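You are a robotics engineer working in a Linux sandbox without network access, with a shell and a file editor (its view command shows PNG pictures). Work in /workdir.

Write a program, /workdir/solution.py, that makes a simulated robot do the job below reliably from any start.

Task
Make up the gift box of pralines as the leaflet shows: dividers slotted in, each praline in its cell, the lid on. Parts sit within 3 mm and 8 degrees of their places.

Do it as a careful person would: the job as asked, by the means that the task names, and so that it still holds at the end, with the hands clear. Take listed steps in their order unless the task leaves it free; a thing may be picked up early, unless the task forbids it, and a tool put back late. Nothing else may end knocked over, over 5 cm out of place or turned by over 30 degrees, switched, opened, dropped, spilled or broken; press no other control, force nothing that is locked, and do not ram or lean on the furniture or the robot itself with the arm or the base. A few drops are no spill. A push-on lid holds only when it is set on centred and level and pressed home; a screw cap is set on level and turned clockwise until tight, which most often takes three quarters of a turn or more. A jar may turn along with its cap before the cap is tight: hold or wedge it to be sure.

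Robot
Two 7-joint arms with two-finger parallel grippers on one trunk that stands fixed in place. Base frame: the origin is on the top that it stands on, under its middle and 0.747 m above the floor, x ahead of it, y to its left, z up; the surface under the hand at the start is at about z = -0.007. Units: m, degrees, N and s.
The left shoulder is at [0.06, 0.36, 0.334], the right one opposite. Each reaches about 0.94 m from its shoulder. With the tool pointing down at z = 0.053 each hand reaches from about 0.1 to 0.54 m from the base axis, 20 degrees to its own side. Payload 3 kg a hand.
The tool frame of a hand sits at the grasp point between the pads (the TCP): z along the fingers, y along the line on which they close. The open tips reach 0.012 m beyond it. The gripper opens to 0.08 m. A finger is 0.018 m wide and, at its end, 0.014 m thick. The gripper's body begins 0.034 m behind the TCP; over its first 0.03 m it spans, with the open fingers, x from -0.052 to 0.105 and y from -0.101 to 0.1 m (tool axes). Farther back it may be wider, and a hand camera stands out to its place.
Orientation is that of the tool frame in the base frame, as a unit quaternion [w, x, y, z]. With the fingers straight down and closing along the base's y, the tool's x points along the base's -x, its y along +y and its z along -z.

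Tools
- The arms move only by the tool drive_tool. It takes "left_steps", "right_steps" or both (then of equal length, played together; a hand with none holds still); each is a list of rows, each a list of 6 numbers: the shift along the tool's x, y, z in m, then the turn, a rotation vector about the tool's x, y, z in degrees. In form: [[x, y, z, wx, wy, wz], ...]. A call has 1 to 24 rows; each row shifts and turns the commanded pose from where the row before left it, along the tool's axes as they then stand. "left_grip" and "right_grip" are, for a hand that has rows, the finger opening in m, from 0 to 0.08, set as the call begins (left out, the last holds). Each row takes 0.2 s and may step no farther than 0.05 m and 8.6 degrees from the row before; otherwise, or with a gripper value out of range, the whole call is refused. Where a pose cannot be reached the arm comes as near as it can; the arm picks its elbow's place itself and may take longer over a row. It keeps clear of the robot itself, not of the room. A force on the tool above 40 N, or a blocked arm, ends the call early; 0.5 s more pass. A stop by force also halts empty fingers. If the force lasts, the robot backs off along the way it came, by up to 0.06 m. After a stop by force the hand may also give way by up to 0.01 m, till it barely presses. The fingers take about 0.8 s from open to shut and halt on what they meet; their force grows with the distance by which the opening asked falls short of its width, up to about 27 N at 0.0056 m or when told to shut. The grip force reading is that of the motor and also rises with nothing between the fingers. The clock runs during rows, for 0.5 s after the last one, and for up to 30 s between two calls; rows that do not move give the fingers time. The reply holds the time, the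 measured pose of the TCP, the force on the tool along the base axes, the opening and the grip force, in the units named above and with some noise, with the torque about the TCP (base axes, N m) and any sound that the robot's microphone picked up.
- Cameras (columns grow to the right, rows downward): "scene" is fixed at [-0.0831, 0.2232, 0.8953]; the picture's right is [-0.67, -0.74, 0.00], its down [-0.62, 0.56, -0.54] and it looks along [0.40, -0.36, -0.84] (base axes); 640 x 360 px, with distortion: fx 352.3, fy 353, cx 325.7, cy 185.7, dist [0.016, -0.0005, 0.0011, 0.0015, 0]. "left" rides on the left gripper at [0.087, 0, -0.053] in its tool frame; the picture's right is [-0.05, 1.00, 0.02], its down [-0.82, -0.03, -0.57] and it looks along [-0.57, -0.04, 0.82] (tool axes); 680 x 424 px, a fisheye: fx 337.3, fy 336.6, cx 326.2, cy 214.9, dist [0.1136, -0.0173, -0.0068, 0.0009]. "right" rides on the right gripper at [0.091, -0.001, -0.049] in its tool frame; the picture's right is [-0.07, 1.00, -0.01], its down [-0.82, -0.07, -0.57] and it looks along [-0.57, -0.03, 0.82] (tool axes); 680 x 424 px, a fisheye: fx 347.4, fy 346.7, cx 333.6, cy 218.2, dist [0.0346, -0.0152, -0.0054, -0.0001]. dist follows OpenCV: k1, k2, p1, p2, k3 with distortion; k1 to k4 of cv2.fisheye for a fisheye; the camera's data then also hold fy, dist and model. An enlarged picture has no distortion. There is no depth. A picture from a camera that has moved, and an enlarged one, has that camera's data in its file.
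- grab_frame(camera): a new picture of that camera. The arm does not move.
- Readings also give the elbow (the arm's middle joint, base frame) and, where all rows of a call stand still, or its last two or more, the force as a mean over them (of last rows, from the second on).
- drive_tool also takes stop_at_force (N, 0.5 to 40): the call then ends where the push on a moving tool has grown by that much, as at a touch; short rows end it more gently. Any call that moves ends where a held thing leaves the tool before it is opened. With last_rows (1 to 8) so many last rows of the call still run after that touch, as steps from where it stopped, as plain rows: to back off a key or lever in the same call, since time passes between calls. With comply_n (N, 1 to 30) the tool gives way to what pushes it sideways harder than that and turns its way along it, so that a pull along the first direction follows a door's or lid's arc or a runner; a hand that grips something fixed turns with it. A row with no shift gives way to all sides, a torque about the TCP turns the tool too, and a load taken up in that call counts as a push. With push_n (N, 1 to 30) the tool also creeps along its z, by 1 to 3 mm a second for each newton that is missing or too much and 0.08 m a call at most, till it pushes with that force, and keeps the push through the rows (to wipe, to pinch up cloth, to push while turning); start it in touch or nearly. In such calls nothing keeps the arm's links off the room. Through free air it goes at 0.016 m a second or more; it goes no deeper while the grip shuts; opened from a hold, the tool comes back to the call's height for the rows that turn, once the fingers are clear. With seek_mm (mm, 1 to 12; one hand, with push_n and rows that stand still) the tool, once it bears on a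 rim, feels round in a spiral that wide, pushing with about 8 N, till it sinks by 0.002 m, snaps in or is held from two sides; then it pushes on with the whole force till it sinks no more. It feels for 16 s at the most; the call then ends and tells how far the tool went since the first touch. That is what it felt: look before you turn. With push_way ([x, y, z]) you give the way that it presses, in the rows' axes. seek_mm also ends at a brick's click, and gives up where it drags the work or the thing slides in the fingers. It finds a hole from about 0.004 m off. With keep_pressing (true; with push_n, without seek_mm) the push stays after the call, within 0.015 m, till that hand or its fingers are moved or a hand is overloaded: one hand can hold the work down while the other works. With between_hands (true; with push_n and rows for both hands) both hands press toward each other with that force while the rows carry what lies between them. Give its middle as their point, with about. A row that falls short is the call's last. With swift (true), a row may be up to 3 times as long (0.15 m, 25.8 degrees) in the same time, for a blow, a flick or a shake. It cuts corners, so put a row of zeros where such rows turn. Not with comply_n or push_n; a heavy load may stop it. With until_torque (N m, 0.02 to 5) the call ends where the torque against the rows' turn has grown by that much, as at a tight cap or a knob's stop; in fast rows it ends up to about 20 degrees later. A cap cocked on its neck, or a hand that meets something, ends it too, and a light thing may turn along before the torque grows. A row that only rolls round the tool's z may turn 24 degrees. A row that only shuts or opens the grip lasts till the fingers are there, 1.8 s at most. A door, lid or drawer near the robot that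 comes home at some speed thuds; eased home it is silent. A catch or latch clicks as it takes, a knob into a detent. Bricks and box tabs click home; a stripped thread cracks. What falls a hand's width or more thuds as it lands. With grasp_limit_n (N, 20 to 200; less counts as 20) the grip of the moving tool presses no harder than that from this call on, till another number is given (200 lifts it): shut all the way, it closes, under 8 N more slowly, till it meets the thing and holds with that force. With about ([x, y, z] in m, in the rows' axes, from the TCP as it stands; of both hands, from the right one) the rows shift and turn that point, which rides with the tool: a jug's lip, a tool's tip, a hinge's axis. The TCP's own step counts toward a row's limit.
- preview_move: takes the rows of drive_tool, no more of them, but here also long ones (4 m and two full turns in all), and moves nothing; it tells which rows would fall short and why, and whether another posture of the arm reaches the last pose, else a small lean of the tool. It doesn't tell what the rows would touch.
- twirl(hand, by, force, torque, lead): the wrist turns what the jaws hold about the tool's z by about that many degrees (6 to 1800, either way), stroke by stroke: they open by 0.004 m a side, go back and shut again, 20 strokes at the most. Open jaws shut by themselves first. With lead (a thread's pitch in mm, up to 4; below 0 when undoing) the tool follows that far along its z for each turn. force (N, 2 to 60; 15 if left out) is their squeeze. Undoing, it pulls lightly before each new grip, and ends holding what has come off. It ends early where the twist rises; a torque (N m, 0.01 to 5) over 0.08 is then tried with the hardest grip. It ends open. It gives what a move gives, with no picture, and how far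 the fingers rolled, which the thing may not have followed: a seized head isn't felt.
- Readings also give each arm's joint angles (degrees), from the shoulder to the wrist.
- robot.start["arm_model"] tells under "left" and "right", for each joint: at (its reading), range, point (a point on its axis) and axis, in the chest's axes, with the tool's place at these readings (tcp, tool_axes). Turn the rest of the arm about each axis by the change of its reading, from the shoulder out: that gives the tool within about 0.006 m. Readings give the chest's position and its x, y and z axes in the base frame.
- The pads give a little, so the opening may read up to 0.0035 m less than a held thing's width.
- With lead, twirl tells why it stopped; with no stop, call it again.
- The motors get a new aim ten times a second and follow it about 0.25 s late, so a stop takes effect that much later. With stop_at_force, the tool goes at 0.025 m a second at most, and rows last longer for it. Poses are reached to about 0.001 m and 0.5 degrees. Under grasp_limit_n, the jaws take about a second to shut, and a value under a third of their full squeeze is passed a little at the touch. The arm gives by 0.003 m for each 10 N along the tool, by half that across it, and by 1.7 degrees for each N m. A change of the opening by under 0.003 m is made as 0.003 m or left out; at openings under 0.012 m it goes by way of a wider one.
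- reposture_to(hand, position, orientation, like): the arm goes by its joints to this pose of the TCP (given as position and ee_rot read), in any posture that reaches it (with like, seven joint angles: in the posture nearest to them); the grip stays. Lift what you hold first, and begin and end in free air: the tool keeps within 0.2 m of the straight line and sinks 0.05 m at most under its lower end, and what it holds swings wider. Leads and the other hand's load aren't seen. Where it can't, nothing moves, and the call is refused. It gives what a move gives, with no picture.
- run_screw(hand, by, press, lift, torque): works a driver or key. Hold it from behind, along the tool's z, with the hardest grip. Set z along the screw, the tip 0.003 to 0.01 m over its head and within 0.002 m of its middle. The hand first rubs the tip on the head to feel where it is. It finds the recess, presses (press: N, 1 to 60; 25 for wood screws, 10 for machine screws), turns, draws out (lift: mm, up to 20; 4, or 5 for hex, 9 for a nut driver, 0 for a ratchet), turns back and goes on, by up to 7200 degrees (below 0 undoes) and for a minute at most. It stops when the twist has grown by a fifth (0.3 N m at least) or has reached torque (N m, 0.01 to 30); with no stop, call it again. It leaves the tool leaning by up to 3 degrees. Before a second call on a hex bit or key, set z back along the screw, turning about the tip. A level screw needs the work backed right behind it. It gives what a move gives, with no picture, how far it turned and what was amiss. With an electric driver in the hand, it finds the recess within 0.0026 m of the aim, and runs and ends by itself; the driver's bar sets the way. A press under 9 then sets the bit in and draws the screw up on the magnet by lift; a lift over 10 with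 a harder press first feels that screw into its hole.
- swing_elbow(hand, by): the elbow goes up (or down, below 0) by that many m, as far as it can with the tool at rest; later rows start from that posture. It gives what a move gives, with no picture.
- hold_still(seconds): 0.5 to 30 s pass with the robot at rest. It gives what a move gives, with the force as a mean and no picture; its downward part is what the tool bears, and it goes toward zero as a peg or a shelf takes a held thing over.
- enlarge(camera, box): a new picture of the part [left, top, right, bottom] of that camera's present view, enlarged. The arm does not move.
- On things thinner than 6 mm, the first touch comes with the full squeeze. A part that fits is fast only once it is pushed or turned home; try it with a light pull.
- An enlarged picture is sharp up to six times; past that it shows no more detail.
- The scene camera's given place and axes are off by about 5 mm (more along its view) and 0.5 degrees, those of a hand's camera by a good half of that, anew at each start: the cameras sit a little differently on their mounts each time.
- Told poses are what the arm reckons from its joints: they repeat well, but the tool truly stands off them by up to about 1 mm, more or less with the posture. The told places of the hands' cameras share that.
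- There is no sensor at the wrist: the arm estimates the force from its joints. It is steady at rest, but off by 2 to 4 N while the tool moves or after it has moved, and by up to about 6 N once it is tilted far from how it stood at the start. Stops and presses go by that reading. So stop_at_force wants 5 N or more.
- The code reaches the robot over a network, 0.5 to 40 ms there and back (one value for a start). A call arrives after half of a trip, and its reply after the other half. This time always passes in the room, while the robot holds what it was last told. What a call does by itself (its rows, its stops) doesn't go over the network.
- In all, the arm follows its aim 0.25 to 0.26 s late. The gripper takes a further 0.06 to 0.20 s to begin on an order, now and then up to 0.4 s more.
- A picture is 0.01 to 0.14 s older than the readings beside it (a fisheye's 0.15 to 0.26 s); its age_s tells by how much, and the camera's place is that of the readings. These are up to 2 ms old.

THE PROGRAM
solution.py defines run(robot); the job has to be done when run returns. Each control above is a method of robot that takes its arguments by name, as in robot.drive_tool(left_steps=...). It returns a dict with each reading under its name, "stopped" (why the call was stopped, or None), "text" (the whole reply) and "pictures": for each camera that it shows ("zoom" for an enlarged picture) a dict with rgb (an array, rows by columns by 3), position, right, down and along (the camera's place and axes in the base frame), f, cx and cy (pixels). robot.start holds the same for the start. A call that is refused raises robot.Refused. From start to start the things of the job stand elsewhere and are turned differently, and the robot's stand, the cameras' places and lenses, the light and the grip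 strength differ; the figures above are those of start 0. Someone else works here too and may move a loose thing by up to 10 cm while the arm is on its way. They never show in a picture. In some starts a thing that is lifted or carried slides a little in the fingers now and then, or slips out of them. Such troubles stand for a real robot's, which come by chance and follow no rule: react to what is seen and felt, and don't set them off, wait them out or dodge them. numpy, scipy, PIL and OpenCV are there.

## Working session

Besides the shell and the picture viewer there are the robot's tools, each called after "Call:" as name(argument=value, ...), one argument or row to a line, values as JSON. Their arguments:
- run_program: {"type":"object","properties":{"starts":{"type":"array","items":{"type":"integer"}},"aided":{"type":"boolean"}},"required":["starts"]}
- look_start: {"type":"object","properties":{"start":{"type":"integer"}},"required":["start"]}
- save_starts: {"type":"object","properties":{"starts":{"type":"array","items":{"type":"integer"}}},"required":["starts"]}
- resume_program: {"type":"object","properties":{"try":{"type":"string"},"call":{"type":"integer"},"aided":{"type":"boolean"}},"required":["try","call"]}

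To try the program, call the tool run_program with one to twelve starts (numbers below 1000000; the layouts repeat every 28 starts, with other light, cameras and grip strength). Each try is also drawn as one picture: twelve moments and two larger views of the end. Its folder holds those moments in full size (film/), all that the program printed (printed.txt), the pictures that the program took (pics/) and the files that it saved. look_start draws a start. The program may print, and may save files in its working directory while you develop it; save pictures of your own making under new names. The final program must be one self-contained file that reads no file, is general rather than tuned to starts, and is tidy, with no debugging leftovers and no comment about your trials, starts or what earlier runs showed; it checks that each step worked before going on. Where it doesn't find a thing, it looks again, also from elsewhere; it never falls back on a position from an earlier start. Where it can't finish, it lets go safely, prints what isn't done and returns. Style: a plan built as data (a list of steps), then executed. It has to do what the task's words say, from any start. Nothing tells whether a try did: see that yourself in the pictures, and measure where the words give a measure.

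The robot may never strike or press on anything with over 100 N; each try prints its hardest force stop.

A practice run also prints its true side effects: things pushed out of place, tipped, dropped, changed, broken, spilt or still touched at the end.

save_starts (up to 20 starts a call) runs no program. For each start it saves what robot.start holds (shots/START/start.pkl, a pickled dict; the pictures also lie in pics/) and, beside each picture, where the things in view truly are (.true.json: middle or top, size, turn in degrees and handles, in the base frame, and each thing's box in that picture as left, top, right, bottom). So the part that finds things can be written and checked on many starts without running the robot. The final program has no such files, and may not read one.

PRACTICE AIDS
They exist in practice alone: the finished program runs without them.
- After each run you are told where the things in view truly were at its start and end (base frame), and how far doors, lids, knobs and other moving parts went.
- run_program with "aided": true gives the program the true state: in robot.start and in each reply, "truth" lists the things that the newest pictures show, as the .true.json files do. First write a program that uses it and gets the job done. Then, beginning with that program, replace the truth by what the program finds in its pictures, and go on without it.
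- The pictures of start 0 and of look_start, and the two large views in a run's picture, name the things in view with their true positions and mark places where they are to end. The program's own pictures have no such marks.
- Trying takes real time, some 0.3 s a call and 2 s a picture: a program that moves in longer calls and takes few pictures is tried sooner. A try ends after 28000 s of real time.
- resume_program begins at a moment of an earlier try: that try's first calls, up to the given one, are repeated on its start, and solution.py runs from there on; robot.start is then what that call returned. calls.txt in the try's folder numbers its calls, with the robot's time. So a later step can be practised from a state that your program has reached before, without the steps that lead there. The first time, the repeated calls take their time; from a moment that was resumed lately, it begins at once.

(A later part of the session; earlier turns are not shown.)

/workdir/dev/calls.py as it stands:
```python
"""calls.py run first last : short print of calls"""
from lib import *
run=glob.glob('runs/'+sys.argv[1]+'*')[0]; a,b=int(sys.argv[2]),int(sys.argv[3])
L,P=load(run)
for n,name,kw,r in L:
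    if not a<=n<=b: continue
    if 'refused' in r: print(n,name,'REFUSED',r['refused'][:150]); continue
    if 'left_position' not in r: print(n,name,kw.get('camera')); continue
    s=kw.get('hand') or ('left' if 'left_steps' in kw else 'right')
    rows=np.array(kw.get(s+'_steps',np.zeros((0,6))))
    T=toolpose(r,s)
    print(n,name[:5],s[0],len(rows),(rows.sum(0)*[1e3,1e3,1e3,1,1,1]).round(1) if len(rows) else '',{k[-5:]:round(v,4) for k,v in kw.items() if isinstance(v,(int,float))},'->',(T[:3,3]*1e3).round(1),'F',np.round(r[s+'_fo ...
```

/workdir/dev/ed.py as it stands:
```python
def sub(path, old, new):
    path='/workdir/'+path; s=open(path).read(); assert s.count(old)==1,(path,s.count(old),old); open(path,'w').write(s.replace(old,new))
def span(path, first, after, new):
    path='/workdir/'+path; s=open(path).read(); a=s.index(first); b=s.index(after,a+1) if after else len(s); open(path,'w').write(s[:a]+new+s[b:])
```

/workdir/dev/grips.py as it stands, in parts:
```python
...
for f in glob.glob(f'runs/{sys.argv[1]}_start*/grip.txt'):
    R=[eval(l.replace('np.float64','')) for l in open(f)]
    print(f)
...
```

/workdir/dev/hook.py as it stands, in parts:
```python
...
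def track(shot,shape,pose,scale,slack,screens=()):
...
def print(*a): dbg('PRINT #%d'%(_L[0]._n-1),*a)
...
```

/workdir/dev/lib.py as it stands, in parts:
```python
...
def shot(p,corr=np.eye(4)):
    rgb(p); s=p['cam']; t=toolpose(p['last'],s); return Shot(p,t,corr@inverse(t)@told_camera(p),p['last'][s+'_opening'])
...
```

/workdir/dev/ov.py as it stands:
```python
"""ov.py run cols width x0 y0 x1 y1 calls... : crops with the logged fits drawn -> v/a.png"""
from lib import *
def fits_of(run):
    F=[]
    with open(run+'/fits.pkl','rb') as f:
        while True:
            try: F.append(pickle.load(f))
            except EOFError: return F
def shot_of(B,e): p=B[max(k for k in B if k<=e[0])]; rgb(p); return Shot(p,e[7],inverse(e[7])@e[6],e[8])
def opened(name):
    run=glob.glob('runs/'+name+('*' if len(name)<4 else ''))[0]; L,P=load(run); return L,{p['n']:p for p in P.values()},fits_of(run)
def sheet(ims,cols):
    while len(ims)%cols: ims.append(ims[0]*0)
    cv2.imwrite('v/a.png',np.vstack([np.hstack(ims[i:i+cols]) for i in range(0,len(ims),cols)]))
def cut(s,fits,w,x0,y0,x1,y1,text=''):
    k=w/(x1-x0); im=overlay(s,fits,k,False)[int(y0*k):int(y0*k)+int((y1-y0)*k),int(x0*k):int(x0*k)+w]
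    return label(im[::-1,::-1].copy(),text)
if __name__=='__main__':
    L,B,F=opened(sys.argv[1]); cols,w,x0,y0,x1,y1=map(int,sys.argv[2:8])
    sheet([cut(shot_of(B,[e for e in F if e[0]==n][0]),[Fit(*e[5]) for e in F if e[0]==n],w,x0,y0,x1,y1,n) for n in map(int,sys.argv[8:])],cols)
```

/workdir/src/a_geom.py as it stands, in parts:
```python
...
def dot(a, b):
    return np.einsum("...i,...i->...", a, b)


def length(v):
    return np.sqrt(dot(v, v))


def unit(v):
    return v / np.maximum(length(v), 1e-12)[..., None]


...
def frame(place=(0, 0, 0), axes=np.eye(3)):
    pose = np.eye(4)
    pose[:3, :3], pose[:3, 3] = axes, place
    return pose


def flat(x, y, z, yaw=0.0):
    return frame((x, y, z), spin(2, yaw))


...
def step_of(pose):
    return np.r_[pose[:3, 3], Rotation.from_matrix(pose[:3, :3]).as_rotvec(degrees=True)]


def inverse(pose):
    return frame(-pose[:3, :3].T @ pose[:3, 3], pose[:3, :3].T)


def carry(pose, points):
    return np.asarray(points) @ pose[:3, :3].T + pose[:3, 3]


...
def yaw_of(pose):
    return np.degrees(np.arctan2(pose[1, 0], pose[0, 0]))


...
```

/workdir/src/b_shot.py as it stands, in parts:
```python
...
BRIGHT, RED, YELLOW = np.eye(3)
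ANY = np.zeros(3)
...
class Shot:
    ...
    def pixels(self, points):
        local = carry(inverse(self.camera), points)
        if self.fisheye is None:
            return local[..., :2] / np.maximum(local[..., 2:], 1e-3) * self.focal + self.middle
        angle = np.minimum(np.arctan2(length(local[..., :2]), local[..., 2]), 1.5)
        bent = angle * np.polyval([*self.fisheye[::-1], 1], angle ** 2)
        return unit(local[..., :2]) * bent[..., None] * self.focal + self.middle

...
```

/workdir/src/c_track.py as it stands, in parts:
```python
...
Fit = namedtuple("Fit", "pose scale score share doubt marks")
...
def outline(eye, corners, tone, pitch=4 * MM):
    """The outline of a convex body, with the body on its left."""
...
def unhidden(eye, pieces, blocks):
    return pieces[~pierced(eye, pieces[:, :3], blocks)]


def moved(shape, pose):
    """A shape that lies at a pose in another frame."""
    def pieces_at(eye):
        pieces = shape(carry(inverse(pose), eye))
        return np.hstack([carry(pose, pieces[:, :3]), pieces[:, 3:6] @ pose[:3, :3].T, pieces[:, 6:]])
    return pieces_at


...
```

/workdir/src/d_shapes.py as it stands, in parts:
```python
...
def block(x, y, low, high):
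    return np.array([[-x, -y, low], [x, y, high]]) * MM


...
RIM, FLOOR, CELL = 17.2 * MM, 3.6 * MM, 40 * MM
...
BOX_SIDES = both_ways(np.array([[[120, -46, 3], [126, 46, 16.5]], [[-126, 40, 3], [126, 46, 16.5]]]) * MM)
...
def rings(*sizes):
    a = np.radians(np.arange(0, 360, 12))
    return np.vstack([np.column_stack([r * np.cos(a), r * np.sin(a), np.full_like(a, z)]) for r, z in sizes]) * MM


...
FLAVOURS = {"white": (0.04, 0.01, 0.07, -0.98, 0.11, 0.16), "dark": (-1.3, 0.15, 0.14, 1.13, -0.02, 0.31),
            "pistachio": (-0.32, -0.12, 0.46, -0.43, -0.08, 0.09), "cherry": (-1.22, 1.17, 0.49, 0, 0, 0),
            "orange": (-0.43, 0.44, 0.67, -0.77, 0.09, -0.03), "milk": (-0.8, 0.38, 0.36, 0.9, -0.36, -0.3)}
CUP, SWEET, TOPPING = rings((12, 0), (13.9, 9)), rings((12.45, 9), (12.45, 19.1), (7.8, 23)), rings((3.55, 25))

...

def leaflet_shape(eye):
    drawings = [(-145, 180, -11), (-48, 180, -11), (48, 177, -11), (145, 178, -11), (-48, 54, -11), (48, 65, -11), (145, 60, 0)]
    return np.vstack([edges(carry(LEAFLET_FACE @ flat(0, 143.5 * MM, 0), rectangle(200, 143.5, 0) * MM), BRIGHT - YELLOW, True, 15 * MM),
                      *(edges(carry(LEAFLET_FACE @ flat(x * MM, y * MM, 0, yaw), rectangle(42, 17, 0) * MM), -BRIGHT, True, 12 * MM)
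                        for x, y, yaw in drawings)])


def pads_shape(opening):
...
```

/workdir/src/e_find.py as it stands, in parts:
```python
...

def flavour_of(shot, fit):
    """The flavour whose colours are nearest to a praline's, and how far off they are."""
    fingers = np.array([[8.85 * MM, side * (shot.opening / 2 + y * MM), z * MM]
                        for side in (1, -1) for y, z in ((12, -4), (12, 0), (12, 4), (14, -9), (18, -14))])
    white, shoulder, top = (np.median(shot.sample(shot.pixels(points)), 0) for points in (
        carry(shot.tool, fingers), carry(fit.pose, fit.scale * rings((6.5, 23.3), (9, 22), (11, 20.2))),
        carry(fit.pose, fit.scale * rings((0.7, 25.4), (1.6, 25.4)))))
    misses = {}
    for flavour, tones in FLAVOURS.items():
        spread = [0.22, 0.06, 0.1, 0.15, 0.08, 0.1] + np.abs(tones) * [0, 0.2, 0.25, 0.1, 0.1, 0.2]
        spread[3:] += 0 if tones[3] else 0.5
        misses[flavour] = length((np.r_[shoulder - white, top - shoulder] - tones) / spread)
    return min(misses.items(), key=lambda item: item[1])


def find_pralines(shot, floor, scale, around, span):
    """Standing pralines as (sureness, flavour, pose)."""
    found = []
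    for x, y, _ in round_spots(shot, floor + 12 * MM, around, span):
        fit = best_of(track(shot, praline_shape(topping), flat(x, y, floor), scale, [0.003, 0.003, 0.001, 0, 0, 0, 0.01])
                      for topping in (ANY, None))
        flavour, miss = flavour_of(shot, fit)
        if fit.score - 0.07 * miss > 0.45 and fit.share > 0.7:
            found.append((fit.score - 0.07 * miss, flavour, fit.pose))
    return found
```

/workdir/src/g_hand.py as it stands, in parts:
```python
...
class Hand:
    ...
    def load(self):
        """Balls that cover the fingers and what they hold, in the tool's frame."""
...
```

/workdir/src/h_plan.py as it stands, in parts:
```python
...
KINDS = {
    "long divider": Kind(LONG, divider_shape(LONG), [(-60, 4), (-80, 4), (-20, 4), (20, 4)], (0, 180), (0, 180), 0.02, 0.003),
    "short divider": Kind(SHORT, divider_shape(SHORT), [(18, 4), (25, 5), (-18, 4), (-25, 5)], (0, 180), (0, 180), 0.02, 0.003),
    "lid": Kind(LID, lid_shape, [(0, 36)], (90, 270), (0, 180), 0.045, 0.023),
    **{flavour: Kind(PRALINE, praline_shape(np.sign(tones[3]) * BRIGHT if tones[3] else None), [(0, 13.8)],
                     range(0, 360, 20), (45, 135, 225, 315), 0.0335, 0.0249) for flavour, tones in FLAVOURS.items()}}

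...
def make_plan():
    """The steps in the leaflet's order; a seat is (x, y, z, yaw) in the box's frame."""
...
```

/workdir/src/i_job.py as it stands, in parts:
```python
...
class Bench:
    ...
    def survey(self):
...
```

```bash
cd /workdir; sed -i 's/\[e for e in F if e\[0\]==n\]\[0\]),\[Fit(\*e\[5\]) for e in F if e\[0\]==n\],w,x0,y0,x1,y1,n) for n in map(int,sys.argv\[8:\])\]/[e for e in F if e[0]==n][0]),[Fit(*e[5]) for e in F if e[0]==n],w,x0,y0,x1,y1,n) for n in [min((e[0] for e in F),key=lambda k:abs(k-int(a))) for a in sys.argv[8:]]]/' dev/ov.py; python dev/ov.py 026_start5 4 320 265 50 405 220 240 246 251 255 298 343 459 542
```

```text
(no output)
```

View /workdir/v/a.png

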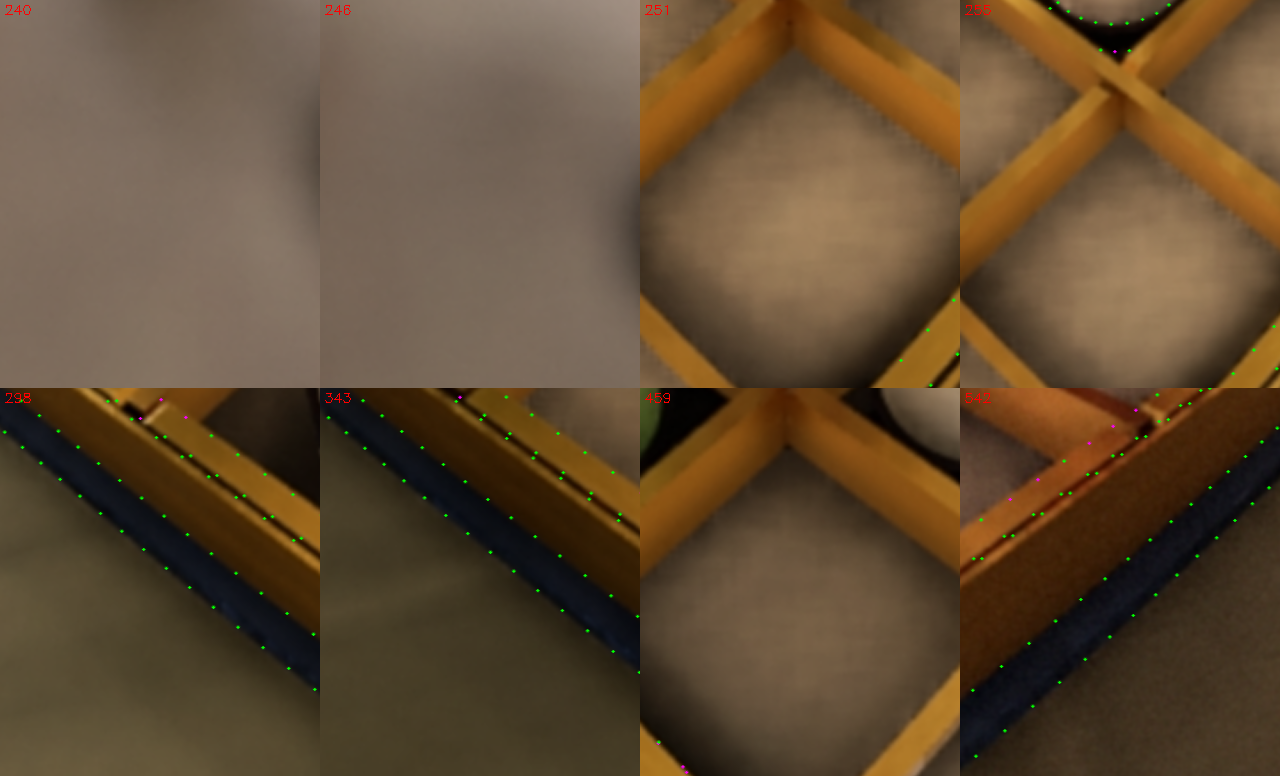

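```bash
cd /workdir; cat >> dev/ov.py <<'E'
def around(s,fits,p,half,w,text=''):
    u,v=np.clip(s.pixels(np.asarray(p)).astype(int),half,[680-half,424-half]); return cv2.resize(cut(s,fits,w,u-half,v-half,u+half,v+half,text),(w,w))
E
cat > dev/x.py <<'E'
from ov import *
L,B,F=opened('026_start5'); ims=[]
for n in (240,246,251,255,298,343,459,542):
    e=[e for e in F if e[0]==n and e[1]!='see_box'][0]; f=Fit(*e[5]); ims.append(around(shot_of(B,e),[f],carry(f.pose,(0,0,.013)),70,300,n))
sheet(ims,4)
E
python dev/x.py
```

```text
(no output)
```

View /workdir/v/a.png

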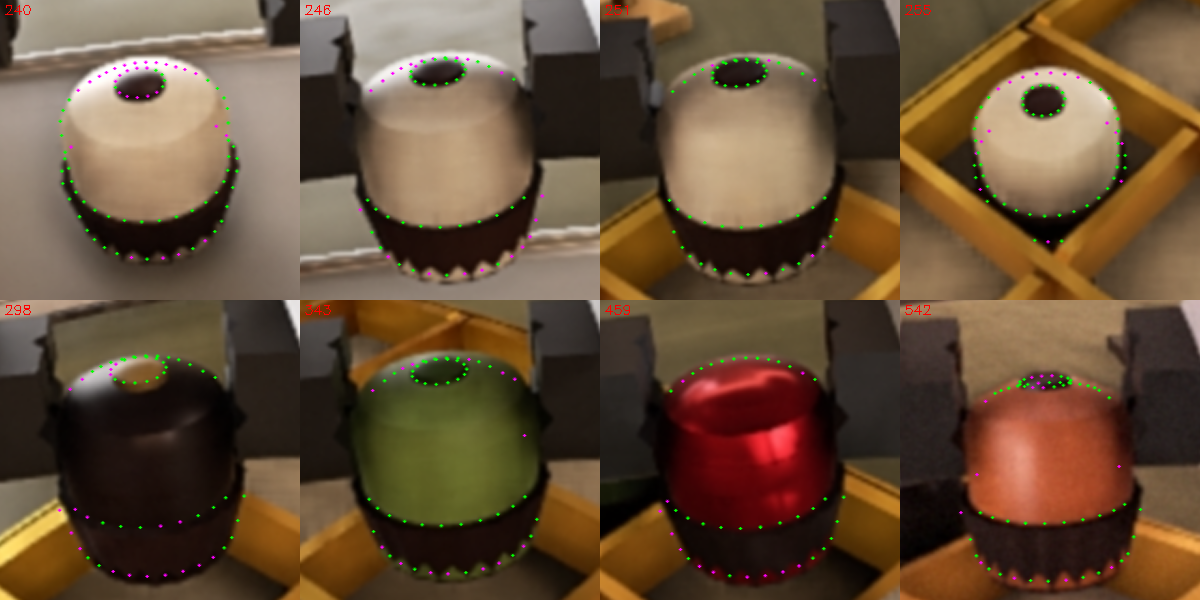

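```bash
cd /workdir; cat > dev/fit_pral.py <<'E'
from ov import *
def gather():
    V=[]
    for st in (5,9,13,18):
        L,B,F=opened('026_start%d'%st); R={e[0]:e[3] for e in L}
        for e in F:
            if e[1] not in('see_part','see_held','verify'): continue
            f=Fit(*e[5]); tr=[t for t in R[e[0]].get('truth',[]) if t['name'].endswith('praline')]
            if not tr or f.score<.45: continue
            c=carry(f.pose,(0,0,.013))
            t=min(tr,key=lambda t:length(t['centre']-c))
            if length(t['centre']-c)>.008 or e[1]=='verify': continue
            sc=t['size'][2]/.0257
            V.append((st,e[1],t['name'].split()[0],shot_of(B,e),np.array(t['centre'])-[0,0,.01285*f.scale],f.scale))
    return V
def along(s,p):
    z=unit(p+[0,0,.013]-s.eye); x=unit(np.cross(z,[0,0,1])); return frame(p,np.column_stack([x,np.cross(z,x),z]))
def make(d,fl):
    t=np.radians([0,25,50,75]); top=np.radians([-40,0,40,80])
    sweet=rings((d['lipr'],d['lip']),*zip(d['R']*np.cos(t),d['h']+d['c']*np.sin(t)))
    cup=rings((d['footr'],d['foot'] if FLAVOURS[fl][0]>-1 else d['foot0']),(d['cupr'],d['cup']))
    topping=rings(*zip(d['tr']*np.cos(top),d['tz']+d['tc']*np.sin(top))); tone=np.sign(FLAVOURS[fl][3])*BRIGHT
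    return lambda eye: np.vstack([unhidden(eye,outline(eye,cup,-BRIGHT),[block(9,9,10,23)]),outline(eye,sweet,ANY)]+([outline(eye,topping,tone)[::2]] if tone.any() else []))
if __name__=='__main__':
    V=gather(); print(len(V))
    d=dict(lipr=12.5,lip=9,R=12.5,h=18.6,c=5.4,footr=12.4,foot=1.2,foot0=0,cupr=13.9,cup=9,tr=3.6,tz=24,tc=1.7)
    for it in range(4):
        res={}; off={}
        for st,who,fl,s,p,sc in V[it%2::2]:
            A=along(s,p); Rm=frame(axes=A[:3,:3].T)
            f=track(s,moved(make(d,fl),Rm),A,sc,[.001,.001,.0001,0,0,0,0])
            pts,uv,nr,w=f.marks; r=dot(uv-s.pixels(carry(f.pose,pts*sc)),nr)*length(p+[0,0,.013]-s.eye)/s.focal[0]*1e3
            q=carry(inverse(Rm),pts)*1e3; rad=length(q[:,:2]); front=dot(unit(q[:,:2]),unit((s.eye-p)[:2]))
            cls=np.where(rad<4,np.where(nr[:,1]*0+front>.5,'top-near',np.where(front<-.5,'top-far','top-side')),np.where(q[:,2]<2,np.where(front>.7,'foot'+('L' if FLAVOURS[fl][0]>-1 else 'D'),'x'),
                np.where((np.abs(q[:,2]-d['lip'])<.01)&(front>.7),'lip',np.where((q[:,2]>3)&(q[:,2]<8),'cupside',np.where((q[:,2]>10)&(q[:,2]<18),'side',np.where(front<-.8,'dome-far',np.where(front<-.3,'dome-mid','x')))))))
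            for c in set(cls):
                m=(cls==c)&(w>.05)
                if m.sum(): res.setdefault(c,[]).append(np.median(r[m]))
            off.setdefault((who[4:],fl[:3]),[]).append([*(inverse(A)@f.pose)[:2,3]*1e3,f.score])
        m={c:np.median(v) for c,v in res.items()}
        print(' '.join('%s %.2f'%(c,m[c]) for c in sorted(m)),'| off',np.mean(sum(off.values(),[]),0).round(2))
        sg=1
        d['R']+=sg*m['side']; d['lipr']=d['R']; d['cupr']+=sg*m['cupside']; d['tr']+=sg*m['top-side']
        d['foot']-=sg*m['footL']*1.3; d['foot0']-=sg*m['footD']*1.3; d['lip']-=sg*m['lip']*1.3; d['h']+=sg*m['dome-far']*1.3
        d['tz']+=sg*(m['top-far']-m['top-near'])*.65; d['tc']+=sg*(m['top-far']+m['top-near'])*.8
        print({k:round(float(v),2) for k,v in d.items()})
    print({k:np.mean(v,0).round(2)[1:].tolist() for k,v in sorted(off.items())})
E
timeout 550 python dev/fit_pral.py 2>&1 | tail -c 2500
```

```text
183
cupside 0.13 dome-far -0.07 dome-mid 0.07 footD -0.36 footL -0.07 lip -0.06 side 0.04 top-far -0.27 top-near 0.13 top-side 0.01 x 0.12 | off [ 0.19 -1.21  0.71]
{'lipr': 12.54, 'lip': 9.07, 'R': 12.54, 'h': 18.5, 'c': 5.4, 'footr': 12.4, 'foot': 1.29, 'foot0': 0.47, 'cupr': 14.03, 'cup': 9.0, 'tr': 3.61, 'tz': 23.74, 'tc': 1.59}
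cupside 0.15 dome-far -0.08 dome-mid 0.09 footD -0.36 footL -0.08 lip -0.08 side 0.06 top-far -0.39 top-near 0.17 top-side 0.04 x 0.14 | off [ 0.14 -1.15  0.68]
{'lipr': 12.61, 'lip': 9.18, 'R': 12.61, 'h': 18.4, 'c': 5.4, 'footr': 12.4, 'foot': 1.4, 'foot0': 0.94, 'cupr': 14.18, 'cup': 9.0, 'tr': 3.64, 'tz': 23.37, 'tc': 1.41}
cupside 0.22 dome-far -0.09 dome-mid 0.09 footD -0.27 footL -0.17 lip -0.12 side 0.08 top-far -0.43 top-near 0.33 top-side 0.09 x 0.17 | off [ 0.17 -1.14  0.63]
{'lipr': 12.68, 'lip': 9.33, 'R': 12.68, 'h': 18.28, 'c': 5.4, 'footr': 12.4, 'foot': 1.61, 'foot0': 1.29, 'cupr': 14.4, 'cup': 9.0, 'tr': 3.73, 'tz': 22.88, 'tc': 1.33}
cupside 0.29 dome-far -0.16 dome-mid 0.08 footD -0.28 footL -0.19 lip -0.10 side 0.13 top-far -0.40 top-near 0.45 top-side 0.16 x 0.20 | off [ 0.18 -0.99  0.57]
{'lipr': 12.81, 'lip': 9.47, 'R': 12.81, 'h': 18.07, 'c': 5.4, 'footr': 12.4, 'foot': 1.86, 'foot0': 1.65, 'cupr': 14.69, 'cup': 9.0, 'tr': 3.89, 'tz': 22.33, 'tc': 1.37}
{('held', 'che'): [-0.81, 0.6], ('held', 'dar'): [-0.57, 0.41], ('held', 'mil'): [-1.04, 0.48], ('held', 'ora'): [-1.08, 0.54], ('held', 'pis'): [-1.48, 0.61], ('held', 'whi'): [-1.4, 0.53], ('part', 'che'): [-0.69, 0.63], ('part', 'dar'): [-1.01, 0.51], ('part', 'mil'): [-1.0, 0.57], ('part', 'ora'): [-0.59, 0.65], ('part', 'pis'): [-1.15, 0.68], ('part', 'whi'): [-1.08, 0.72]}
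```

```bash
cd /workdir; sed -i 's/sg=1/sg=-1/' dev/fit_pral.py; timeout 550 python dev/fit_pral.py 2>&1 | tail -n 4 | head -c 2500
```

```text
{'lipr': 12.43, 'lip': 8.91, 'R': 12.43, 'h': 18.84, 'c': 5.4, 'footr': 12.4, 'foot': 1.2, 'foot0': -0.69, 'cupr': 13.68, 'cup': 9.0, 'tr': 3.6, 'tz': 24.39, 'tc': 1.86}
cupside 0.00 dome-far -0.04 dome-mid 0.12 footD 0.08 footL 0.03 lip -0.01 side -0.00 top-far -0.03 top-near 0.04 top-side 0.02 x 0.12 | off [ 0.08 -1.15  0.73]
{'lipr': 12.43, 'lip': 8.9, 'R': 12.43, 'h': 18.89, 'c': 5.4, 'footr': 12.4, 'foot': 1.25, 'foot0': -0.59, 'cupr': 13.68, 'cup': 9.0, 'tr': 3.58, 'tz': 24.44, 'tc': 1.86}
{('held', 'che'): [-0.84, 0.69], ('held', 'dar'): [-1.5, 0.57], ('held', 'mil'): [-1.42, 0.66], ('held', 'ora'): [-1.07, 0.68], ('held', 'pis'): [-1.56, 0.79], ('held', 'whi'): [-1.25, 0.75], ('part', 'che'): [-0.83, 0.74], ('part', 'dar'): [-1.5, 0.77], ('part', 'mil'): [-0.95, 0.74], ('part', 'ora'): [-0.52, 0.85], ('part', 'pis'): [-0.97, 0.85], ('part', 'whi'): [-0.98, 0.86]}
```

```bash
cd /workdir/dev; python - <<'E'
from ed import *
span('/workdir/src/d_shapes.py','CUP, SWEET, TOPPING =','def leaflet_shape','''SWEET = rings((12.43, 9.5), (12.43, 19.4), (11.2, 21.6), (7.9, 23.5), (3.2, 24.7))
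TOPPING = rings((2.75, 23.8), (3.6, 25), (2.75, 26.2), (0.6, 26.8))


def praline_shape(flavour=None):
    """The dark cup, the sweet and its topping; a light sweet also shows at the foot of the cup."""
    light, topping = (0, ANY) if flavour is None else (FLAVOURS[flavour][0] > -1, np.sign(FLAVOURS[flavour][3]) * BRIGHT)
    cup = rings((12.4, 1.85 * light), (13.7, 9.6))

    def shape(eye):
        pieces = [unhidden(eye, outline(eye, cup, -BRIGHT), [block(9, 9, 10.5, 23.5)]), outline(eye, SWEET, ANY)]
        return np.vstack(pieces + [outline(eye, TOPPING, topping)[::2]] * (flavour != "cherry"))
    return shape


''')
sub('/workdir/src/h_plan.py','praline_shape(np.sign(tones[3]) * BRIGHT if tones[3] else None)','praline_shape(flavour)')
sub('/workdir/src/h_plan.py','for flavour, tones in FLAVOURS.items()}}','for flavour in FLAVOURS}}')
sub('/workdir/src/e_find.py','praline_shape(topping)','praline_shape(flavour)')
sub('/workdir/src/e_find.py','for topping in (ANY, None))','for flavour in (None, "cherry"))')
E
cd ..; cat dev/ed.py; cat > dev/x.py <<'E'
from ov import *
out={}
for st in (5,9,13,18):
    L,B,F=opened('026_start%d'%st); R={e[0]:e[3] for e in L}
    for e in F:
        if e[1] not in('see_held','verify'): continue
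        bx=[b for b in F if b[0]==e[0] and b[1]=='see_box']; T=R[e[0]].get('truth',[])
        tr=[t for t in T if t['name'].endswith('praline')]; tb=[t for t in T if 'praline box' in t['name']]
        if not(tr and bx and tb): continue
        f=Fit(*e[5]); s=shot_of(B,e); sc=f.scale; box=bx[0][5][0]
        c=carry(f.pose,(0,0,.013))
        t=min(tr,key=lambda t:length(t['centre']-c))
        if length(t['centre']-c)>.01: continue
        fl=t['name'].split()[0]; tb=tb[0]
        TB=flat(*tb['centre'][:2],tb['centre'][2]-tb['size'][2]/2,yaw_of(box)); rel=carry(inverse(TB),np.array(t['centre'])-[0,0,.01285*sc])
        if e[1]=='verify': rel[2]=FLOOR*sc
        g=track(s,praline_shape(fl),box@frame(rel),sc,[.002,.002,.0002 if e[1]=='verify' else .002,0,0,0,0],[(box,BOX_SIDES*sc)]+[(box@flat(*(np.array(p.seat)*[sc,sc,sc,1])),[KINDS[p.name].body*sc]) for p in make_plan()[:6]])
        d=g.pose[:3,3]-carry(box,rel); x=unit(s.tool[:3,0]*[1,1,0])
        out.setdefault((e[1],fl),[]).append([d@x*1e3,np.cross(x,d)[2]*1e3,d[2]*1e3,g.score])
        out.setdefault((e[1],str(st)),[]).append(out[e[1],fl][-1])
for k,v in sorted(out.items()): print(k,len(v),np.mean(v,0).round(2),np.std(v,0).round(2))
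E
python dev/x.py | head -c 2500
```

```text
def sub(path, old, new):
    path='/workdir/'+path; s=open(path).read(); assert s.count(old)==1,(path,s.count(old),old); open(path,'w').write(s.replace(old,new))
def span(path, first, after, new):
    path='/workdir/'+path; s=open(path).read(); a=s.index(first); b=s.index(after,a+1) if after else len(s); open(path,'w').write(s[:a]+new+s[b:])Traceback (most recent call last):
  File "<stdin>", line 2, in <module>
  File "/workdir/dev/ed.py", line 4, in span
    path='/workdir/'+path; s=open(path).read(); a=s.index(first); b=s.index(after,a+1) if after else len(s); open(path,'w').write(s[:a]+new+s[b:])
                             ~~~~^^^^^^
FileNotFoundError: [Errno 2] No such file or directory: '/workdir//workdir/src/d_shapes.py'
Traceback (most recent call last):
  File "/workdir/dev/x.py", line 17, in <module>
    g=track(s,praline_shape(fl),box@frame(rel),sc,[.002,.002,.0002 if e[1]=='verify' else .002,0,0,0,0],[(box,BOX_SIDES*sc)]+[(box@flat(*(np.array(p.seat)*[sc,sc,sc,1])),[KINDS[p.name].body*sc]) for p in make_plan()[:6]])
  File "/workdir/src/c_track.py", line 96, in track
    pieces = shape(carry(inverse(pose @ nudge(move * slack)), shot.eye) / scale)
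  File "/workdir/src/d_shapes.py", line 88, in shape
    return np.vstack(pieces + ([] if topping is None else [outline(eye, TOPPING, topping)[::2]]))
                                                           ~~~~~~~^^^^^^^^^^^^^^^^^^^^^^^
  File "/workdir/src/c_track.py", line 25, in outline
    return edges(corners[order], tone, True, pitch)
  File "/workdir/src/c_track.py", line 14, in edges
    pieces.append(np.hstack([middles, np.tile(np.r_[(b - a) / count, tone], (count, 1))]))
                                              ~~~~~^^^^^^^^^^^^^^^^^^^^^^^
ValueError: special directives must be the first entry.
```

```bash
cd /workdir/dev; python - <<'E'
from ed import *
span('src/d_shapes.py','CUP, SWEET, TOPPING =','def leaflet_shape','''SWEET = rings((12.43, 9.5), (12.43, 19.4), (11.2, 21.6), (7.9, 23.5), (3.2, 24.7))
TOPPING = rings((2.75, 23.8), (3.6, 25), (2.75, 26.2), (0.6, 26.8))


def praline_shape(flavour=None):
    """The dark cup, the sweet and its topping; a light sweet also shows at the foot of the cup."""
    light, topping = (0, ANY) if flavour is None else (FLAVOURS[flavour][0] > -1, np.sign(FLAVOURS[flavour][3]) * BRIGHT)
    cup = rings((12.4, 1.85 * light), (13.7, 9.6))

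    def shape(eye):
        pieces = [unhidden(eye, outline(eye, cup, -BRIGHT), [block(9, 9, 10.5, 23.5)]), outline(eye, SWEET, ANY)]
        return np.vstack(pieces + [outline(eye, TOPPING, topping)[::2]] * (flavour != "cherry"))
    return shape


''')
sub('src/h_plan.py','praline_shape(np.sign(tones[3]) * BRIGHT if tones[3] else None)','praline_shape(flavour)')
sub('src/h_plan.py','for flavour, tones in FLAVOURS.items()}}','for flavour in FLAVOURS}}')
sub('src/e_find.py','praline_shape(topping)','praline_shape(flavour)')
sub('src/e_find.py','for topping in (ANY, None))','for flavour in (None, "cherry"))')
E
cd ..; python dev/x.py | head -c 2500
```

```text
('see_held', '13') 18 [-0.92 -0.24 -0.3   0.75] [0.89 0.53 1.13 0.14]
('see_held', '18') 20 [-1.52 -0.03  0.1   0.71] [0.53 0.67 0.66 0.07]
('see_held', '5') 16 [-1.46 -0.3   0.56  0.7 ] [1.04 0.48 0.88 0.06]
('see_held', '9') 18 [-1.54 -0.26  0.45  0.71] [0.87 0.7  1.16 0.08]
('see_held', 'cherry') 14 [-1.39  0.39 -0.09  0.73] [1.04 0.52 0.94 0.05]
('see_held', 'dark') 16 [-0.73 -0.25  0.86  0.61] [0.73 0.59 0.83 0.08]
('see_held', 'milk') 8 [-0.97 -0.38  0.55  0.72] [0.62 0.59 1.27 0.09]
('see_held', 'orange') 8 [-2.07 -0.33 -0.16  0.73] [0.58 0.49 1.08 0.07]
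('see_held', 'pistachio') 10 [-1.23 -0.33  0.37  0.77] [0.66 0.54 0.63 0.05]
('see_held', 'white') 16 [-1.88 -0.43 -0.36  0.77] [0.58 0.51 0.85 0.07]
('verify', '13') 9 [-0.84 -0.54  0.02  0.72] [0.81 1.78 0.02 0.14]
('verify', '18') 10 [-1.2   0.03  0.04  0.74] [0.51 0.46 0.03 0.07]
('verify', '5') 8 [-0.51 -0.02  0.05  0.74] [1.39 0.28 0.05 0.12]
('verify', '9') 9 [-1.17  0.05  0.05  0.79] [0.76 0.43 0.05 0.07]
('verify', 'cherry') 7 [-0.26 -0.64  0.    0.6 ] [1.56 1.94 0.03 0.14]
('verify', 'dark') 8 [-1.48  0.22  0.04  0.77] [0.41 0.34 0.03 0.06]
('verify', 'milk') 4 [-0.95 -0.14  0.08  0.75] [0.72 0.19 0.06 0.02]
('verify', 'orange') 4 [-1.43 -0.05  0.06  0.77] [0.88 0.33 0.04 0.06]
('verify', 'pistachio') 5 [-0.74  0.08  0.04  0.78] [0.24 0.51 0.02 0.02]
('verify', 'white') 8 [-0.9  -0.14  0.04  0.83] [0.41 0.6  0.03 0.05]
```

```bash
cd /workdir/dev; python - <<'E'
from ed import *
sub('src/d_shapes.py','(12.43, 9.5), (12.43, 19.4), (11.2, 21.6), (7.9, 23.5), (3.2, 24.7)','(12.43, 10.3), (12.43, 20.2), (11.2, 22.4), (7.9, 24.3), (3.2, 25.5)')
sub('src/d_shapes.py','(2.75, 23.8), (3.6, 25), (2.75, 26.2), (0.6, 26.8)','(2.75, 24.6), (3.6, 25.8), (2.75, 27), (0.6, 27.6)')
sub('src/d_shapes.py','rings((12.4, 1.85 * light), (13.7, 9.6))','rings((12.4, 2.65 if light else 0.8), (13.7, 10.4))')
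sub('src/d_shapes.py','block(9, 9, 10.5, 23.5)','block(9, 9, 11, 24)')
sub('src/e_find.py','(6.5, 23.3), (9, 22), (11, 20.2)','(6.5, 24.8), (9, 23.8), (11, 22.5)')
sub('src/e_find.py','(0.7, 25.4), (1.6, 25.4)','(0.7, 26.3), (1.6, 26.3)')
E
cd ..; cat dev/t_survey.py | head -c 2500
```

```text
from lib import *
from multiprocessing import Pool
def one(i):
    cv2.setNumThreads(1)
    T,P=survey(i); C={}
    for k in (2,5):
        s=shot(P[k]); s.screens=[]; f=track(s,pads_shape(.08),s.tool,1,[.004,.003,.004,.3,.3,.3,0]); C[P[k]['cam']]=inverse(f.pose)@s.tool
    S=lambda k: shot(P[k],C[P[k]['cam']])
    tb=[t for t in T if 'box' in t['name']][0]; tl=[t for t in T if 'long gold' in t['name']][0]
    z=tb['foot_top_z'][0]; sc=tb['size'][0]/.2625; t0=time.time()
    b=find_flat(S(7),BOX_STENCIL,box_shape,.012,-.005,1,(.3,0),.3); t1=time.time()
    r=find_flat(S(0),rack_stencil(range(6)),rack_shape(range(6)),.014,z,sc,(.3,.3),.33,True); t2=time.time()
    l=[find_flat(S(k),LID_STENCIL,lid_shape,.03,z,sc,(.5,.3),.3) for k in (0,7)]; t3=time.time()
    e=find_leaflet(S(9),z); t4=time.time()
    s=S(3); s.screens.append((e.pose@LEAFLET_FACE,[LEAFLET*1.05])); pr=find_pralines(s,z+.004,sc,(.3,-.3),.38)
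    tp=[t for t in T if t['name'].endswith(' praline')]
    rec=[]
    for f in pr:
        d=[length(f.pose[:2,3]-t['centre'][:2]) for t in tp]; j=np.argmin(d)
        rec.append((tp[j]['name'].split()[0] if d[j]<.01 else '?',d[j],f.score,praline_tones(s,f.pose,f.scale),f.pose))
    lg=carry(r.pose,RACK_SEATS[0][:3,3]*r.scale)
    txt='%2d box %.2f %4.1f rack %.2f %4.1f lid %.2f %.2f %4.1f leaf %.2f s%.2f (%.2f %.2f %4.0f) pral %d/%d err %.1f min %.2f others %s'%(i,b.score,1e3*length(b.pose[:2,3]-tb['centre'][:2]),r.score,1e3*length(lg[:2]-tl['centre'][:2]),l[0].score,l[1].score,1e3*apart(l[0].pose,l[1].pose)[0],e.score,e.scale/sc,*e.pose[:2,3],yaw_of(e.pose),sum(x[0]!='?' for x in rec),len(tp),1e3*max(x[1] for x in rec if x[0]!='?'),min(x[2] for x in rec if x[0]!='?'),' '.join('%d'%(100*v) for v in sorted([x[2] for x in rec if x[0]=='?'])[::-1]))
    if i==0: txt+=' t %s'%np.diff([t0,t1,t2,t3,t4,time.time()]).round(1)
    return txt,dict(z=z,scale=sc,box=flat(*tb['centre'][:2],z,tb['yaw']),rack=r.pose,lid=best_of(l).pose,leaflet=e.pose,pralines=rec)
if __name__=='__main__':
    R=Pool(2).map(one,range(28))
    for t,_ in R: print(t)
    pickle.dump([d for _,d in R],open('dev/layouts.pkl','wb'))
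```

```bash
cd /workdir; cat > dev/t_pral.py <<'E'
from ov import *
from multiprocessing import Pool
LAY=pickle.load(open('dev/layouts.pkl','rb'))
import inspect
exec(inspect.getsource(flavour_of).split('    misses = {}')[0].replace('flavour_of','tones_of')+'    return np.r_[shoulder - white, top - shoulder]\n')
def one(i):
    cv2.setNumThreads(1)
    T,P=survey(i); k=2 if P[2]['cam']==P[3]['cam'] else 5
    s=shot(P[k]); s.screens=[]; f=track(s,pads_shape(.08),s.tool,1,[.004,.003,.004,.3,.3,.3,0])
    s=shot(P[3],inverse(f.pose)@s.tool); l=LAY[i]; sc=l['scale']*.2625/.2612
    tp=[t for t in T if t['name'].endswith(' praline')]
    pr=find_pralines(s,l['z']+.004,sc,(.3,-.3),.38); rec=[]; bad=[]; hit=set(); extra=[]
    for sure,fl,pose in pr:
        d=[length(pose[:2,3]-t['centre'][:2]) for t in tp]; j=np.argmin(d)
        if d[j]<.012:
            hit.add(j); name=tp[j]['name'].split()[0]; rec.append((name,'far',tones_of(s,Fit(pose,sc,0,0,0,0)),sure))
            if name!=fl: bad.append(name+'>'+fl)
        else: extra.append(round(sure,2))
    return ('%d: %d/%d n%d %s %s'%(i,len(hit),len(tp),len(pr),bad,sorted(extra)[:3]) if bad or len(hit)<len(tp) or len(pr)!=12 else ''),rec
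if __name__=='__main__':
    R=Pool(2).map(one,range(28)); print('; '.join(t for t,_ in R if t).replace('np.float64','')); rec=sum((r for _,r in R),[])
    from fit_pral import gather
    for st,who,fl,s,p,sc in gather():
        if who=='see_part':
            f=track(s,praline_shape(fl),frame(p),sc,[.002,.002,.0005,0,0,0,0]); rec.append((fl,'near',tones_of(s,f),f.score))
    pickle.dump(rec,open('dev/tones.pkl','wb'))
    for fl in FLAVOURS:
        for w in ('far','near'):
            v=np.array([r[2] for r in rec if r[:2]==(fl,w)]); print(fl[:3],w,len(v),np.median(v,0).round(2),v.std(0).round(2),'sure>=%.2f'%min(r[3] for r in rec if r[:2]==(fl,w)))
E
timeout 570 python dev/t_pral.py | head -c 3000
```

```text
0: 9/9 n15 [] [(0.46), (0.47), (0.49)]; 2: 9/10 n11 [] [(0.69), (0.77)]; 3: 8/9 n11 [] [(0.68), (0.75), (0.76)]; 4: 9/9 n13 [] [(0.5), (0.76), (0.77)]; 5: 9/9 n13 [] [(0.5), (0.7), (0.73)]; 6: 9/9 n14 [] [(0.51), (0.52), (0.72)]; 7: 9/9 n13 [] [(0.5), (0.76), (0.79)]; 9: 9/9 n13 [] [(0.46), (0.71), (0.72)]; 12: 8/9 n11 [] [(0.63), (0.71), (0.83)]; 14: 9/9 n13 [] [(0.46), (0.67), (0.73)]; 16: 9/9 n19 [] [(0.46), (0.5), (0.54)]; 17: 9/9 n13 [] [(0.53), (0.78), (0.8)]; 18: 8/9 n12 [] [(0.48), (0.66), (0.68)]; 20: 8/9 n11 [] [(0.74), (0.82), (0.87)]; 21: 8/9 n12 [] [(0.53), (0.74), (0.77)]; 24: 9/9 n13 [] [(0.49), (0.81), (0.83)]; 26: 9/9 n13 [] [(0.53), (0.74), (0.78)]
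whi far 51 [ 0.04  0.01  0.07 -0.99  0.11  0.17] [0.07 0.03 0.05 0.17 0.05 0.09] sure>=0.45
whi near 16 [ 0.    0.03  0.14 -1.22  0.19  0.02] [0.15 0.05 0.11 0.16 0.05 0.06] sure>=0.79
dar far 56 [-1.29  0.14  0.14  1.11 -0.01  0.31] [0.13 0.04 0.06 0.1  0.04 0.05] sure>=0.63
dar near 16 [-1.03  0.09  0.08  0.82  0.08  0.57] [0.22 0.06 0.11 0.2  0.06 0.09] sure>=0.68
pis far 30 [-0.32 -0.11  0.44 -0.43 -0.08  0.11] [0.08 0.03 0.09 0.05 0.02 0.08] sure>=0.54
pis near 10 [-0.34 -0.16  0.52 -0.44 -0.09 -0.14] [0.2  0.04 0.09 0.09 0.03 0.06] sure>=0.77
che far 56 [-1.18  1.14  0.49 -0.15  0.23  0.04] [0.14 0.15 0.21 0.35 0.27 0.13] sure>=0.60
che near 17 [-1.01  1.11  0.44 -0.11  0.13  0.05] [0.29 0.2  0.19 0.12 0.12 0.12] sure>=0.50
ora far 28 [-0.42  0.44  0.66 -0.76  0.09 -0.02] [0.07 0.07 0.18 0.1  0.06 0.12] sure>=0.62
ora near 8 [-0.43  0.47  0.8  -0.61 -0.28 -0.5 ] [0.21 0.07 0.27 0.11 0.05 0.25] sure>=0.76
mil far 30 [-0.8   0.37  0.36  0.9  -0.36 -0.3 ] [0.1  0.06 0.11 0.06 0.06 0.1 ] sure>=0.69
mil near 8 [-0.71  0.34  0.39  0.87 -0.33 -0.23] [0.31 0.1  0.13 0.13 0.08 0.1 ] sure>=0.65
```

```bash
cd /workdir; cat > dev/x.py <<'E'
from ov import *
for st in (5,9,13,18):
    L,B,F=opened('026_start%d'%st); o=[]
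    V=[e for e in F if e[1]=='verify']
    for e in V:
        f=Fit(*e[5])
        if e[8]>.07: d=step_of(inverse(e[2])@f.pose); o.append('%s %.2f/%.1f'%(str((d*[1e3,1e3,1e3,1,1,1])[[0,1,2,4]].round(1)).replace('  ',' '),f.score,f.share))
    print(st,'; '.join(o))
    print('   lid',[(e[0],e[1][4:],round(float(e[5][2]),2),round(float(e[5][3]),2)) for e in F[-8:-1]])
E
python dev/x.py | head -c 2500; python dev/calls.py 026_start13 486 490 j | cut -c1-170;  python dev/calls.py 026_start13 608 609 j| cut -c1-170; grep -B3 '^!! #489' runs/026_start13/dbg.txt | head -3; cat dev/t_dry.py | head -c 3500
```

```text
5 [ 2. -0.9 -0.4 0.1] 0.82/0.9; [ 1.2 -0.5 0.4 -0. ] 0.81/0.8; [ 1.  0.2 -0.1 0.1] 0.79/0.8; [ 1.4 -0.2 0.1 -0.1] 0.78/0.8; [-1.2 -0.6 0.1 0. ] 0.75/0.8; [ 1.1 -0.5 0.  0.1] 0.76/0.8; [1. 0.9 1.8 0.1] 0.83/0.6
   lid [(628, 'part', 0.92, 0.93), (630, 'part', 0.92, 0.86), (634, 'held', 0.87, 0.65), (637, 'held', 0.79, 0.65), (637, 'box', 0.78, 0.45), (639, 'held', 0.87, 0.66), (639, 'box', 0.91, 0.18)]
9 [-0.9 -0.3 -0.2 -0.1] 0.87/0.9; [ 1.2 0.1 0. -0.1] 0.84/0.8; [ 1.3 -0.3 0.1 0.1] 0.84/0.8; [0.8 1.5 1.1 0. ] 0.78/0.7
   lid [(590, 'part', 0.92, 0.93), (592, 'part', 0.93, 0.9), (596, 'held', 0.87, 0.71), (600, 'held', 0.81, 0.71), (600, 'box', 0.81, 0.42), (602, 'held', 0.9, 0.71), (602, 'box', 0.91, 0.19)]
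13 [-0.5 -0.5 -0.2 0. ] 0.76/0.7; [ 1.1 0.5 0. -0.1] 0.76/0.8; [ 1.1 -1.4 0.2 -0. ] 0.59/0.8; [-1.3 -1.1 0.4 0. ] 0.71/0.8; [ 1. -0.5 -0.1 0. ] 0.76/0.8; [0.6 0.1 1.8 0.1] 0.81/0.7
   lid [(719, 'part', 0.93, 0.93), (721, 'part', 0.94, 0.81), (725, 'held', 0.92, 0.64), (730, 'held', 0.62, 0.67), (730, 'box', 0.85, 0.45), (732, 'held', 0.95, 0.64), (732, 'box', 0.94, 0.19)]
18 [-1.3 -1. -0.3 -0. ] 0.70/0.9; [-1.1 -0.9 0.4 -0. ] 0.74/0.8; [ 1.5 -1.  0.7 -0. ] 0.74/0.8; [ 1.2 -0.9 0.3 0.1] 0.74/0.8; [ 0.9 0. -0.3 0.1] 0.84/0.8; [ 1.  1.9 1.6 -0.6] 0.79/0.7
   lid [(674, 'part', 0.88, 0.87), (676, 'part', 0.88, 0.78), (680, 'held', 0.82, 0.56), (692, 'held', 0.84, 0.57), (692, 'box', 0.87, 0.44), (694, 'held', 0.86, 0.57), (694, 'box', 0.94, 0.18)]
486 drive l 1 [0. 0. 0. 0. 0. 0.] {'_grip': 0.032} -> [210.3 139.2  30.8] F [-1.  0.  1.] o 0.0321  [  5.  33.  52. 149. -50.  67.  14.]
487 drive l 6 [ 30.1  -0.1 -33.4   0.    0.    0. ] {} -> [210.2 139.   75.8] F [ 2.  0. -0.] o 0.0321  [ -3.  24.  64. 152. -42.  69.   8.]
488 grab_frame left
489 drive l 1 [0. 0. 0. 0. 0. 0.] {'_grip': 0.0325} -> [210.2 139.   75.8] F [ 2.  0. -0.] o 0.0321  [ -3.  24.  64. 152. -42.  69.   8.]
490 hold_ r 0  {'conds': 0.5} -> [ 398.5 -596.4  360.8] F [ 2. -1.  0.] o 0.0322  [-33. -25.  -2. 140.  -0.  65. -34.]
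608 drive r 6 [ 23.8   0.  -38.2   0.    0.    0. ] {} -> [ 85.9 -85.6  74.9] F [ 2. -0.  2.] o 0.0223  [ 35.   0.  40. 167.  57.  37.  21.]
609 grab_frame right
#489 pick cherry cpu 71
#489 choose cherry cpu 71
    left [ 0.0499 -0.2145  0.0037] lean -18 [-15. -69. 109. 125.  96.  49. -42.]
"""kinematic dry run of the whole plan on the 28 layouts"""
from lib import *
import json
from multiprocessing import Pool
LY=pickle.load(open('dev/layouts.pkl','rb'))
def true_pralines(i):
    T,_=survey(i); out={}
    for t in T:
        if t['name'].endswith(' praline'): out[(t['name'].split()[0],round(t['centre'][0],2),round(t['centre'][1],2))]=t['centre']
    res=[]
    for k,c in out.items():
        if all(length(np.subtract(c,o[1]))>.01 for o in res): res.append((k[0],c))
    for r in sorted(LY[i]['pralines'],key=lambda r:-r[2]):
        c=r[4][:3,3]
        if len(res)<12 and all(length(np.subtract(c,o[1])[:2])>.02 for o in res) and min(length(np.subtract(c,o[1])[:2]) for o in res)<.08:
            res.append(([f for f in FLAVOURS if [n for n,_ in res].count(f)<2][0],c))
    return res
class FH(Hand):
    def __init__(s,side): s.side=side; s.held=s.in_hand=None; s.balked=[]; s.posture=REST.copy(); s.opening=.03
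    def travel(s,goal,room):
        for a in range(6):
            w=room.path(s.posture,goal,s.load(),a)
            if w is not None: s.posture=goal; STAT.append((a,len(list(corners_on(w))),room.gaps(goal)[:16].min())); return
        s.balked.append(goal); raise Setback('noway')
def one(i):
    global STAT; STAT=[]; t0=time.process_time()
    d=LY[i]; j=Job.__new__(Job); j.hands=[FH('left'),FH('right')]; j.hand=j.hands[1]; j.table,j.scale,j.box,j.rack=d['z'],d['scale'],d['box'],d['rack']; j.done=[]
    j.leaflet=Fit(d['leaflet'],1.08,1,1,None,None) if i!=13 else None
    j.loose=[Part('short divider' if k else 'long divider',j.rack@j.sized(RACK_SEATS[k]),j.scale) for k in range(6)]+[Part('lid',d['lid'],j.scale)]+[Part(n,flat(c[0],c[1],j.table+.004),j.scale) for n,c in true_pralines(i)]
    out=[]
    for step in make_plan():
        try:
            part,h,g,q=j.choose(step); j.take_up(h); h.travel(q,j.room(h)); j.loose.remove(part)
            g=turned(2,part.kind.turns[0]+180-yaw_of(g))@g
            h.held,h.in_hand=part,inverse(g)
            j.go_over([j.box@j.seat(step)@turned(2,t)@g for t in part.kind.seat_turns],RISE); h.held=None; j.done.append(step)
            out.append(h.side[0]+('%d'%round(-np.degrees(np.arcsin(-g[2,0])))).replace('0','',int(abs(g[2,0])<.01))+('@%d'%round(g[0,3]*1e3/j.scale) if 'long' in part.name else ''))
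        except Setback as e: out.append('!'+str(e)[:8]); j.hand.held=None
    S=np.array(STAT)
    return '%2d %s | retry %d calls %d gap %.0f cpu %.0f'%(i,''.join(out),(S[:,0]>0).sum(),S[:,1].sum(),S[:,2].min()*1e3,time.process_time()-t0)
if __name__=='__main__':
    for t in Pool(2).map(one,[int(a) for a in sys.argv[1:]] or range(28)): print(t)
```

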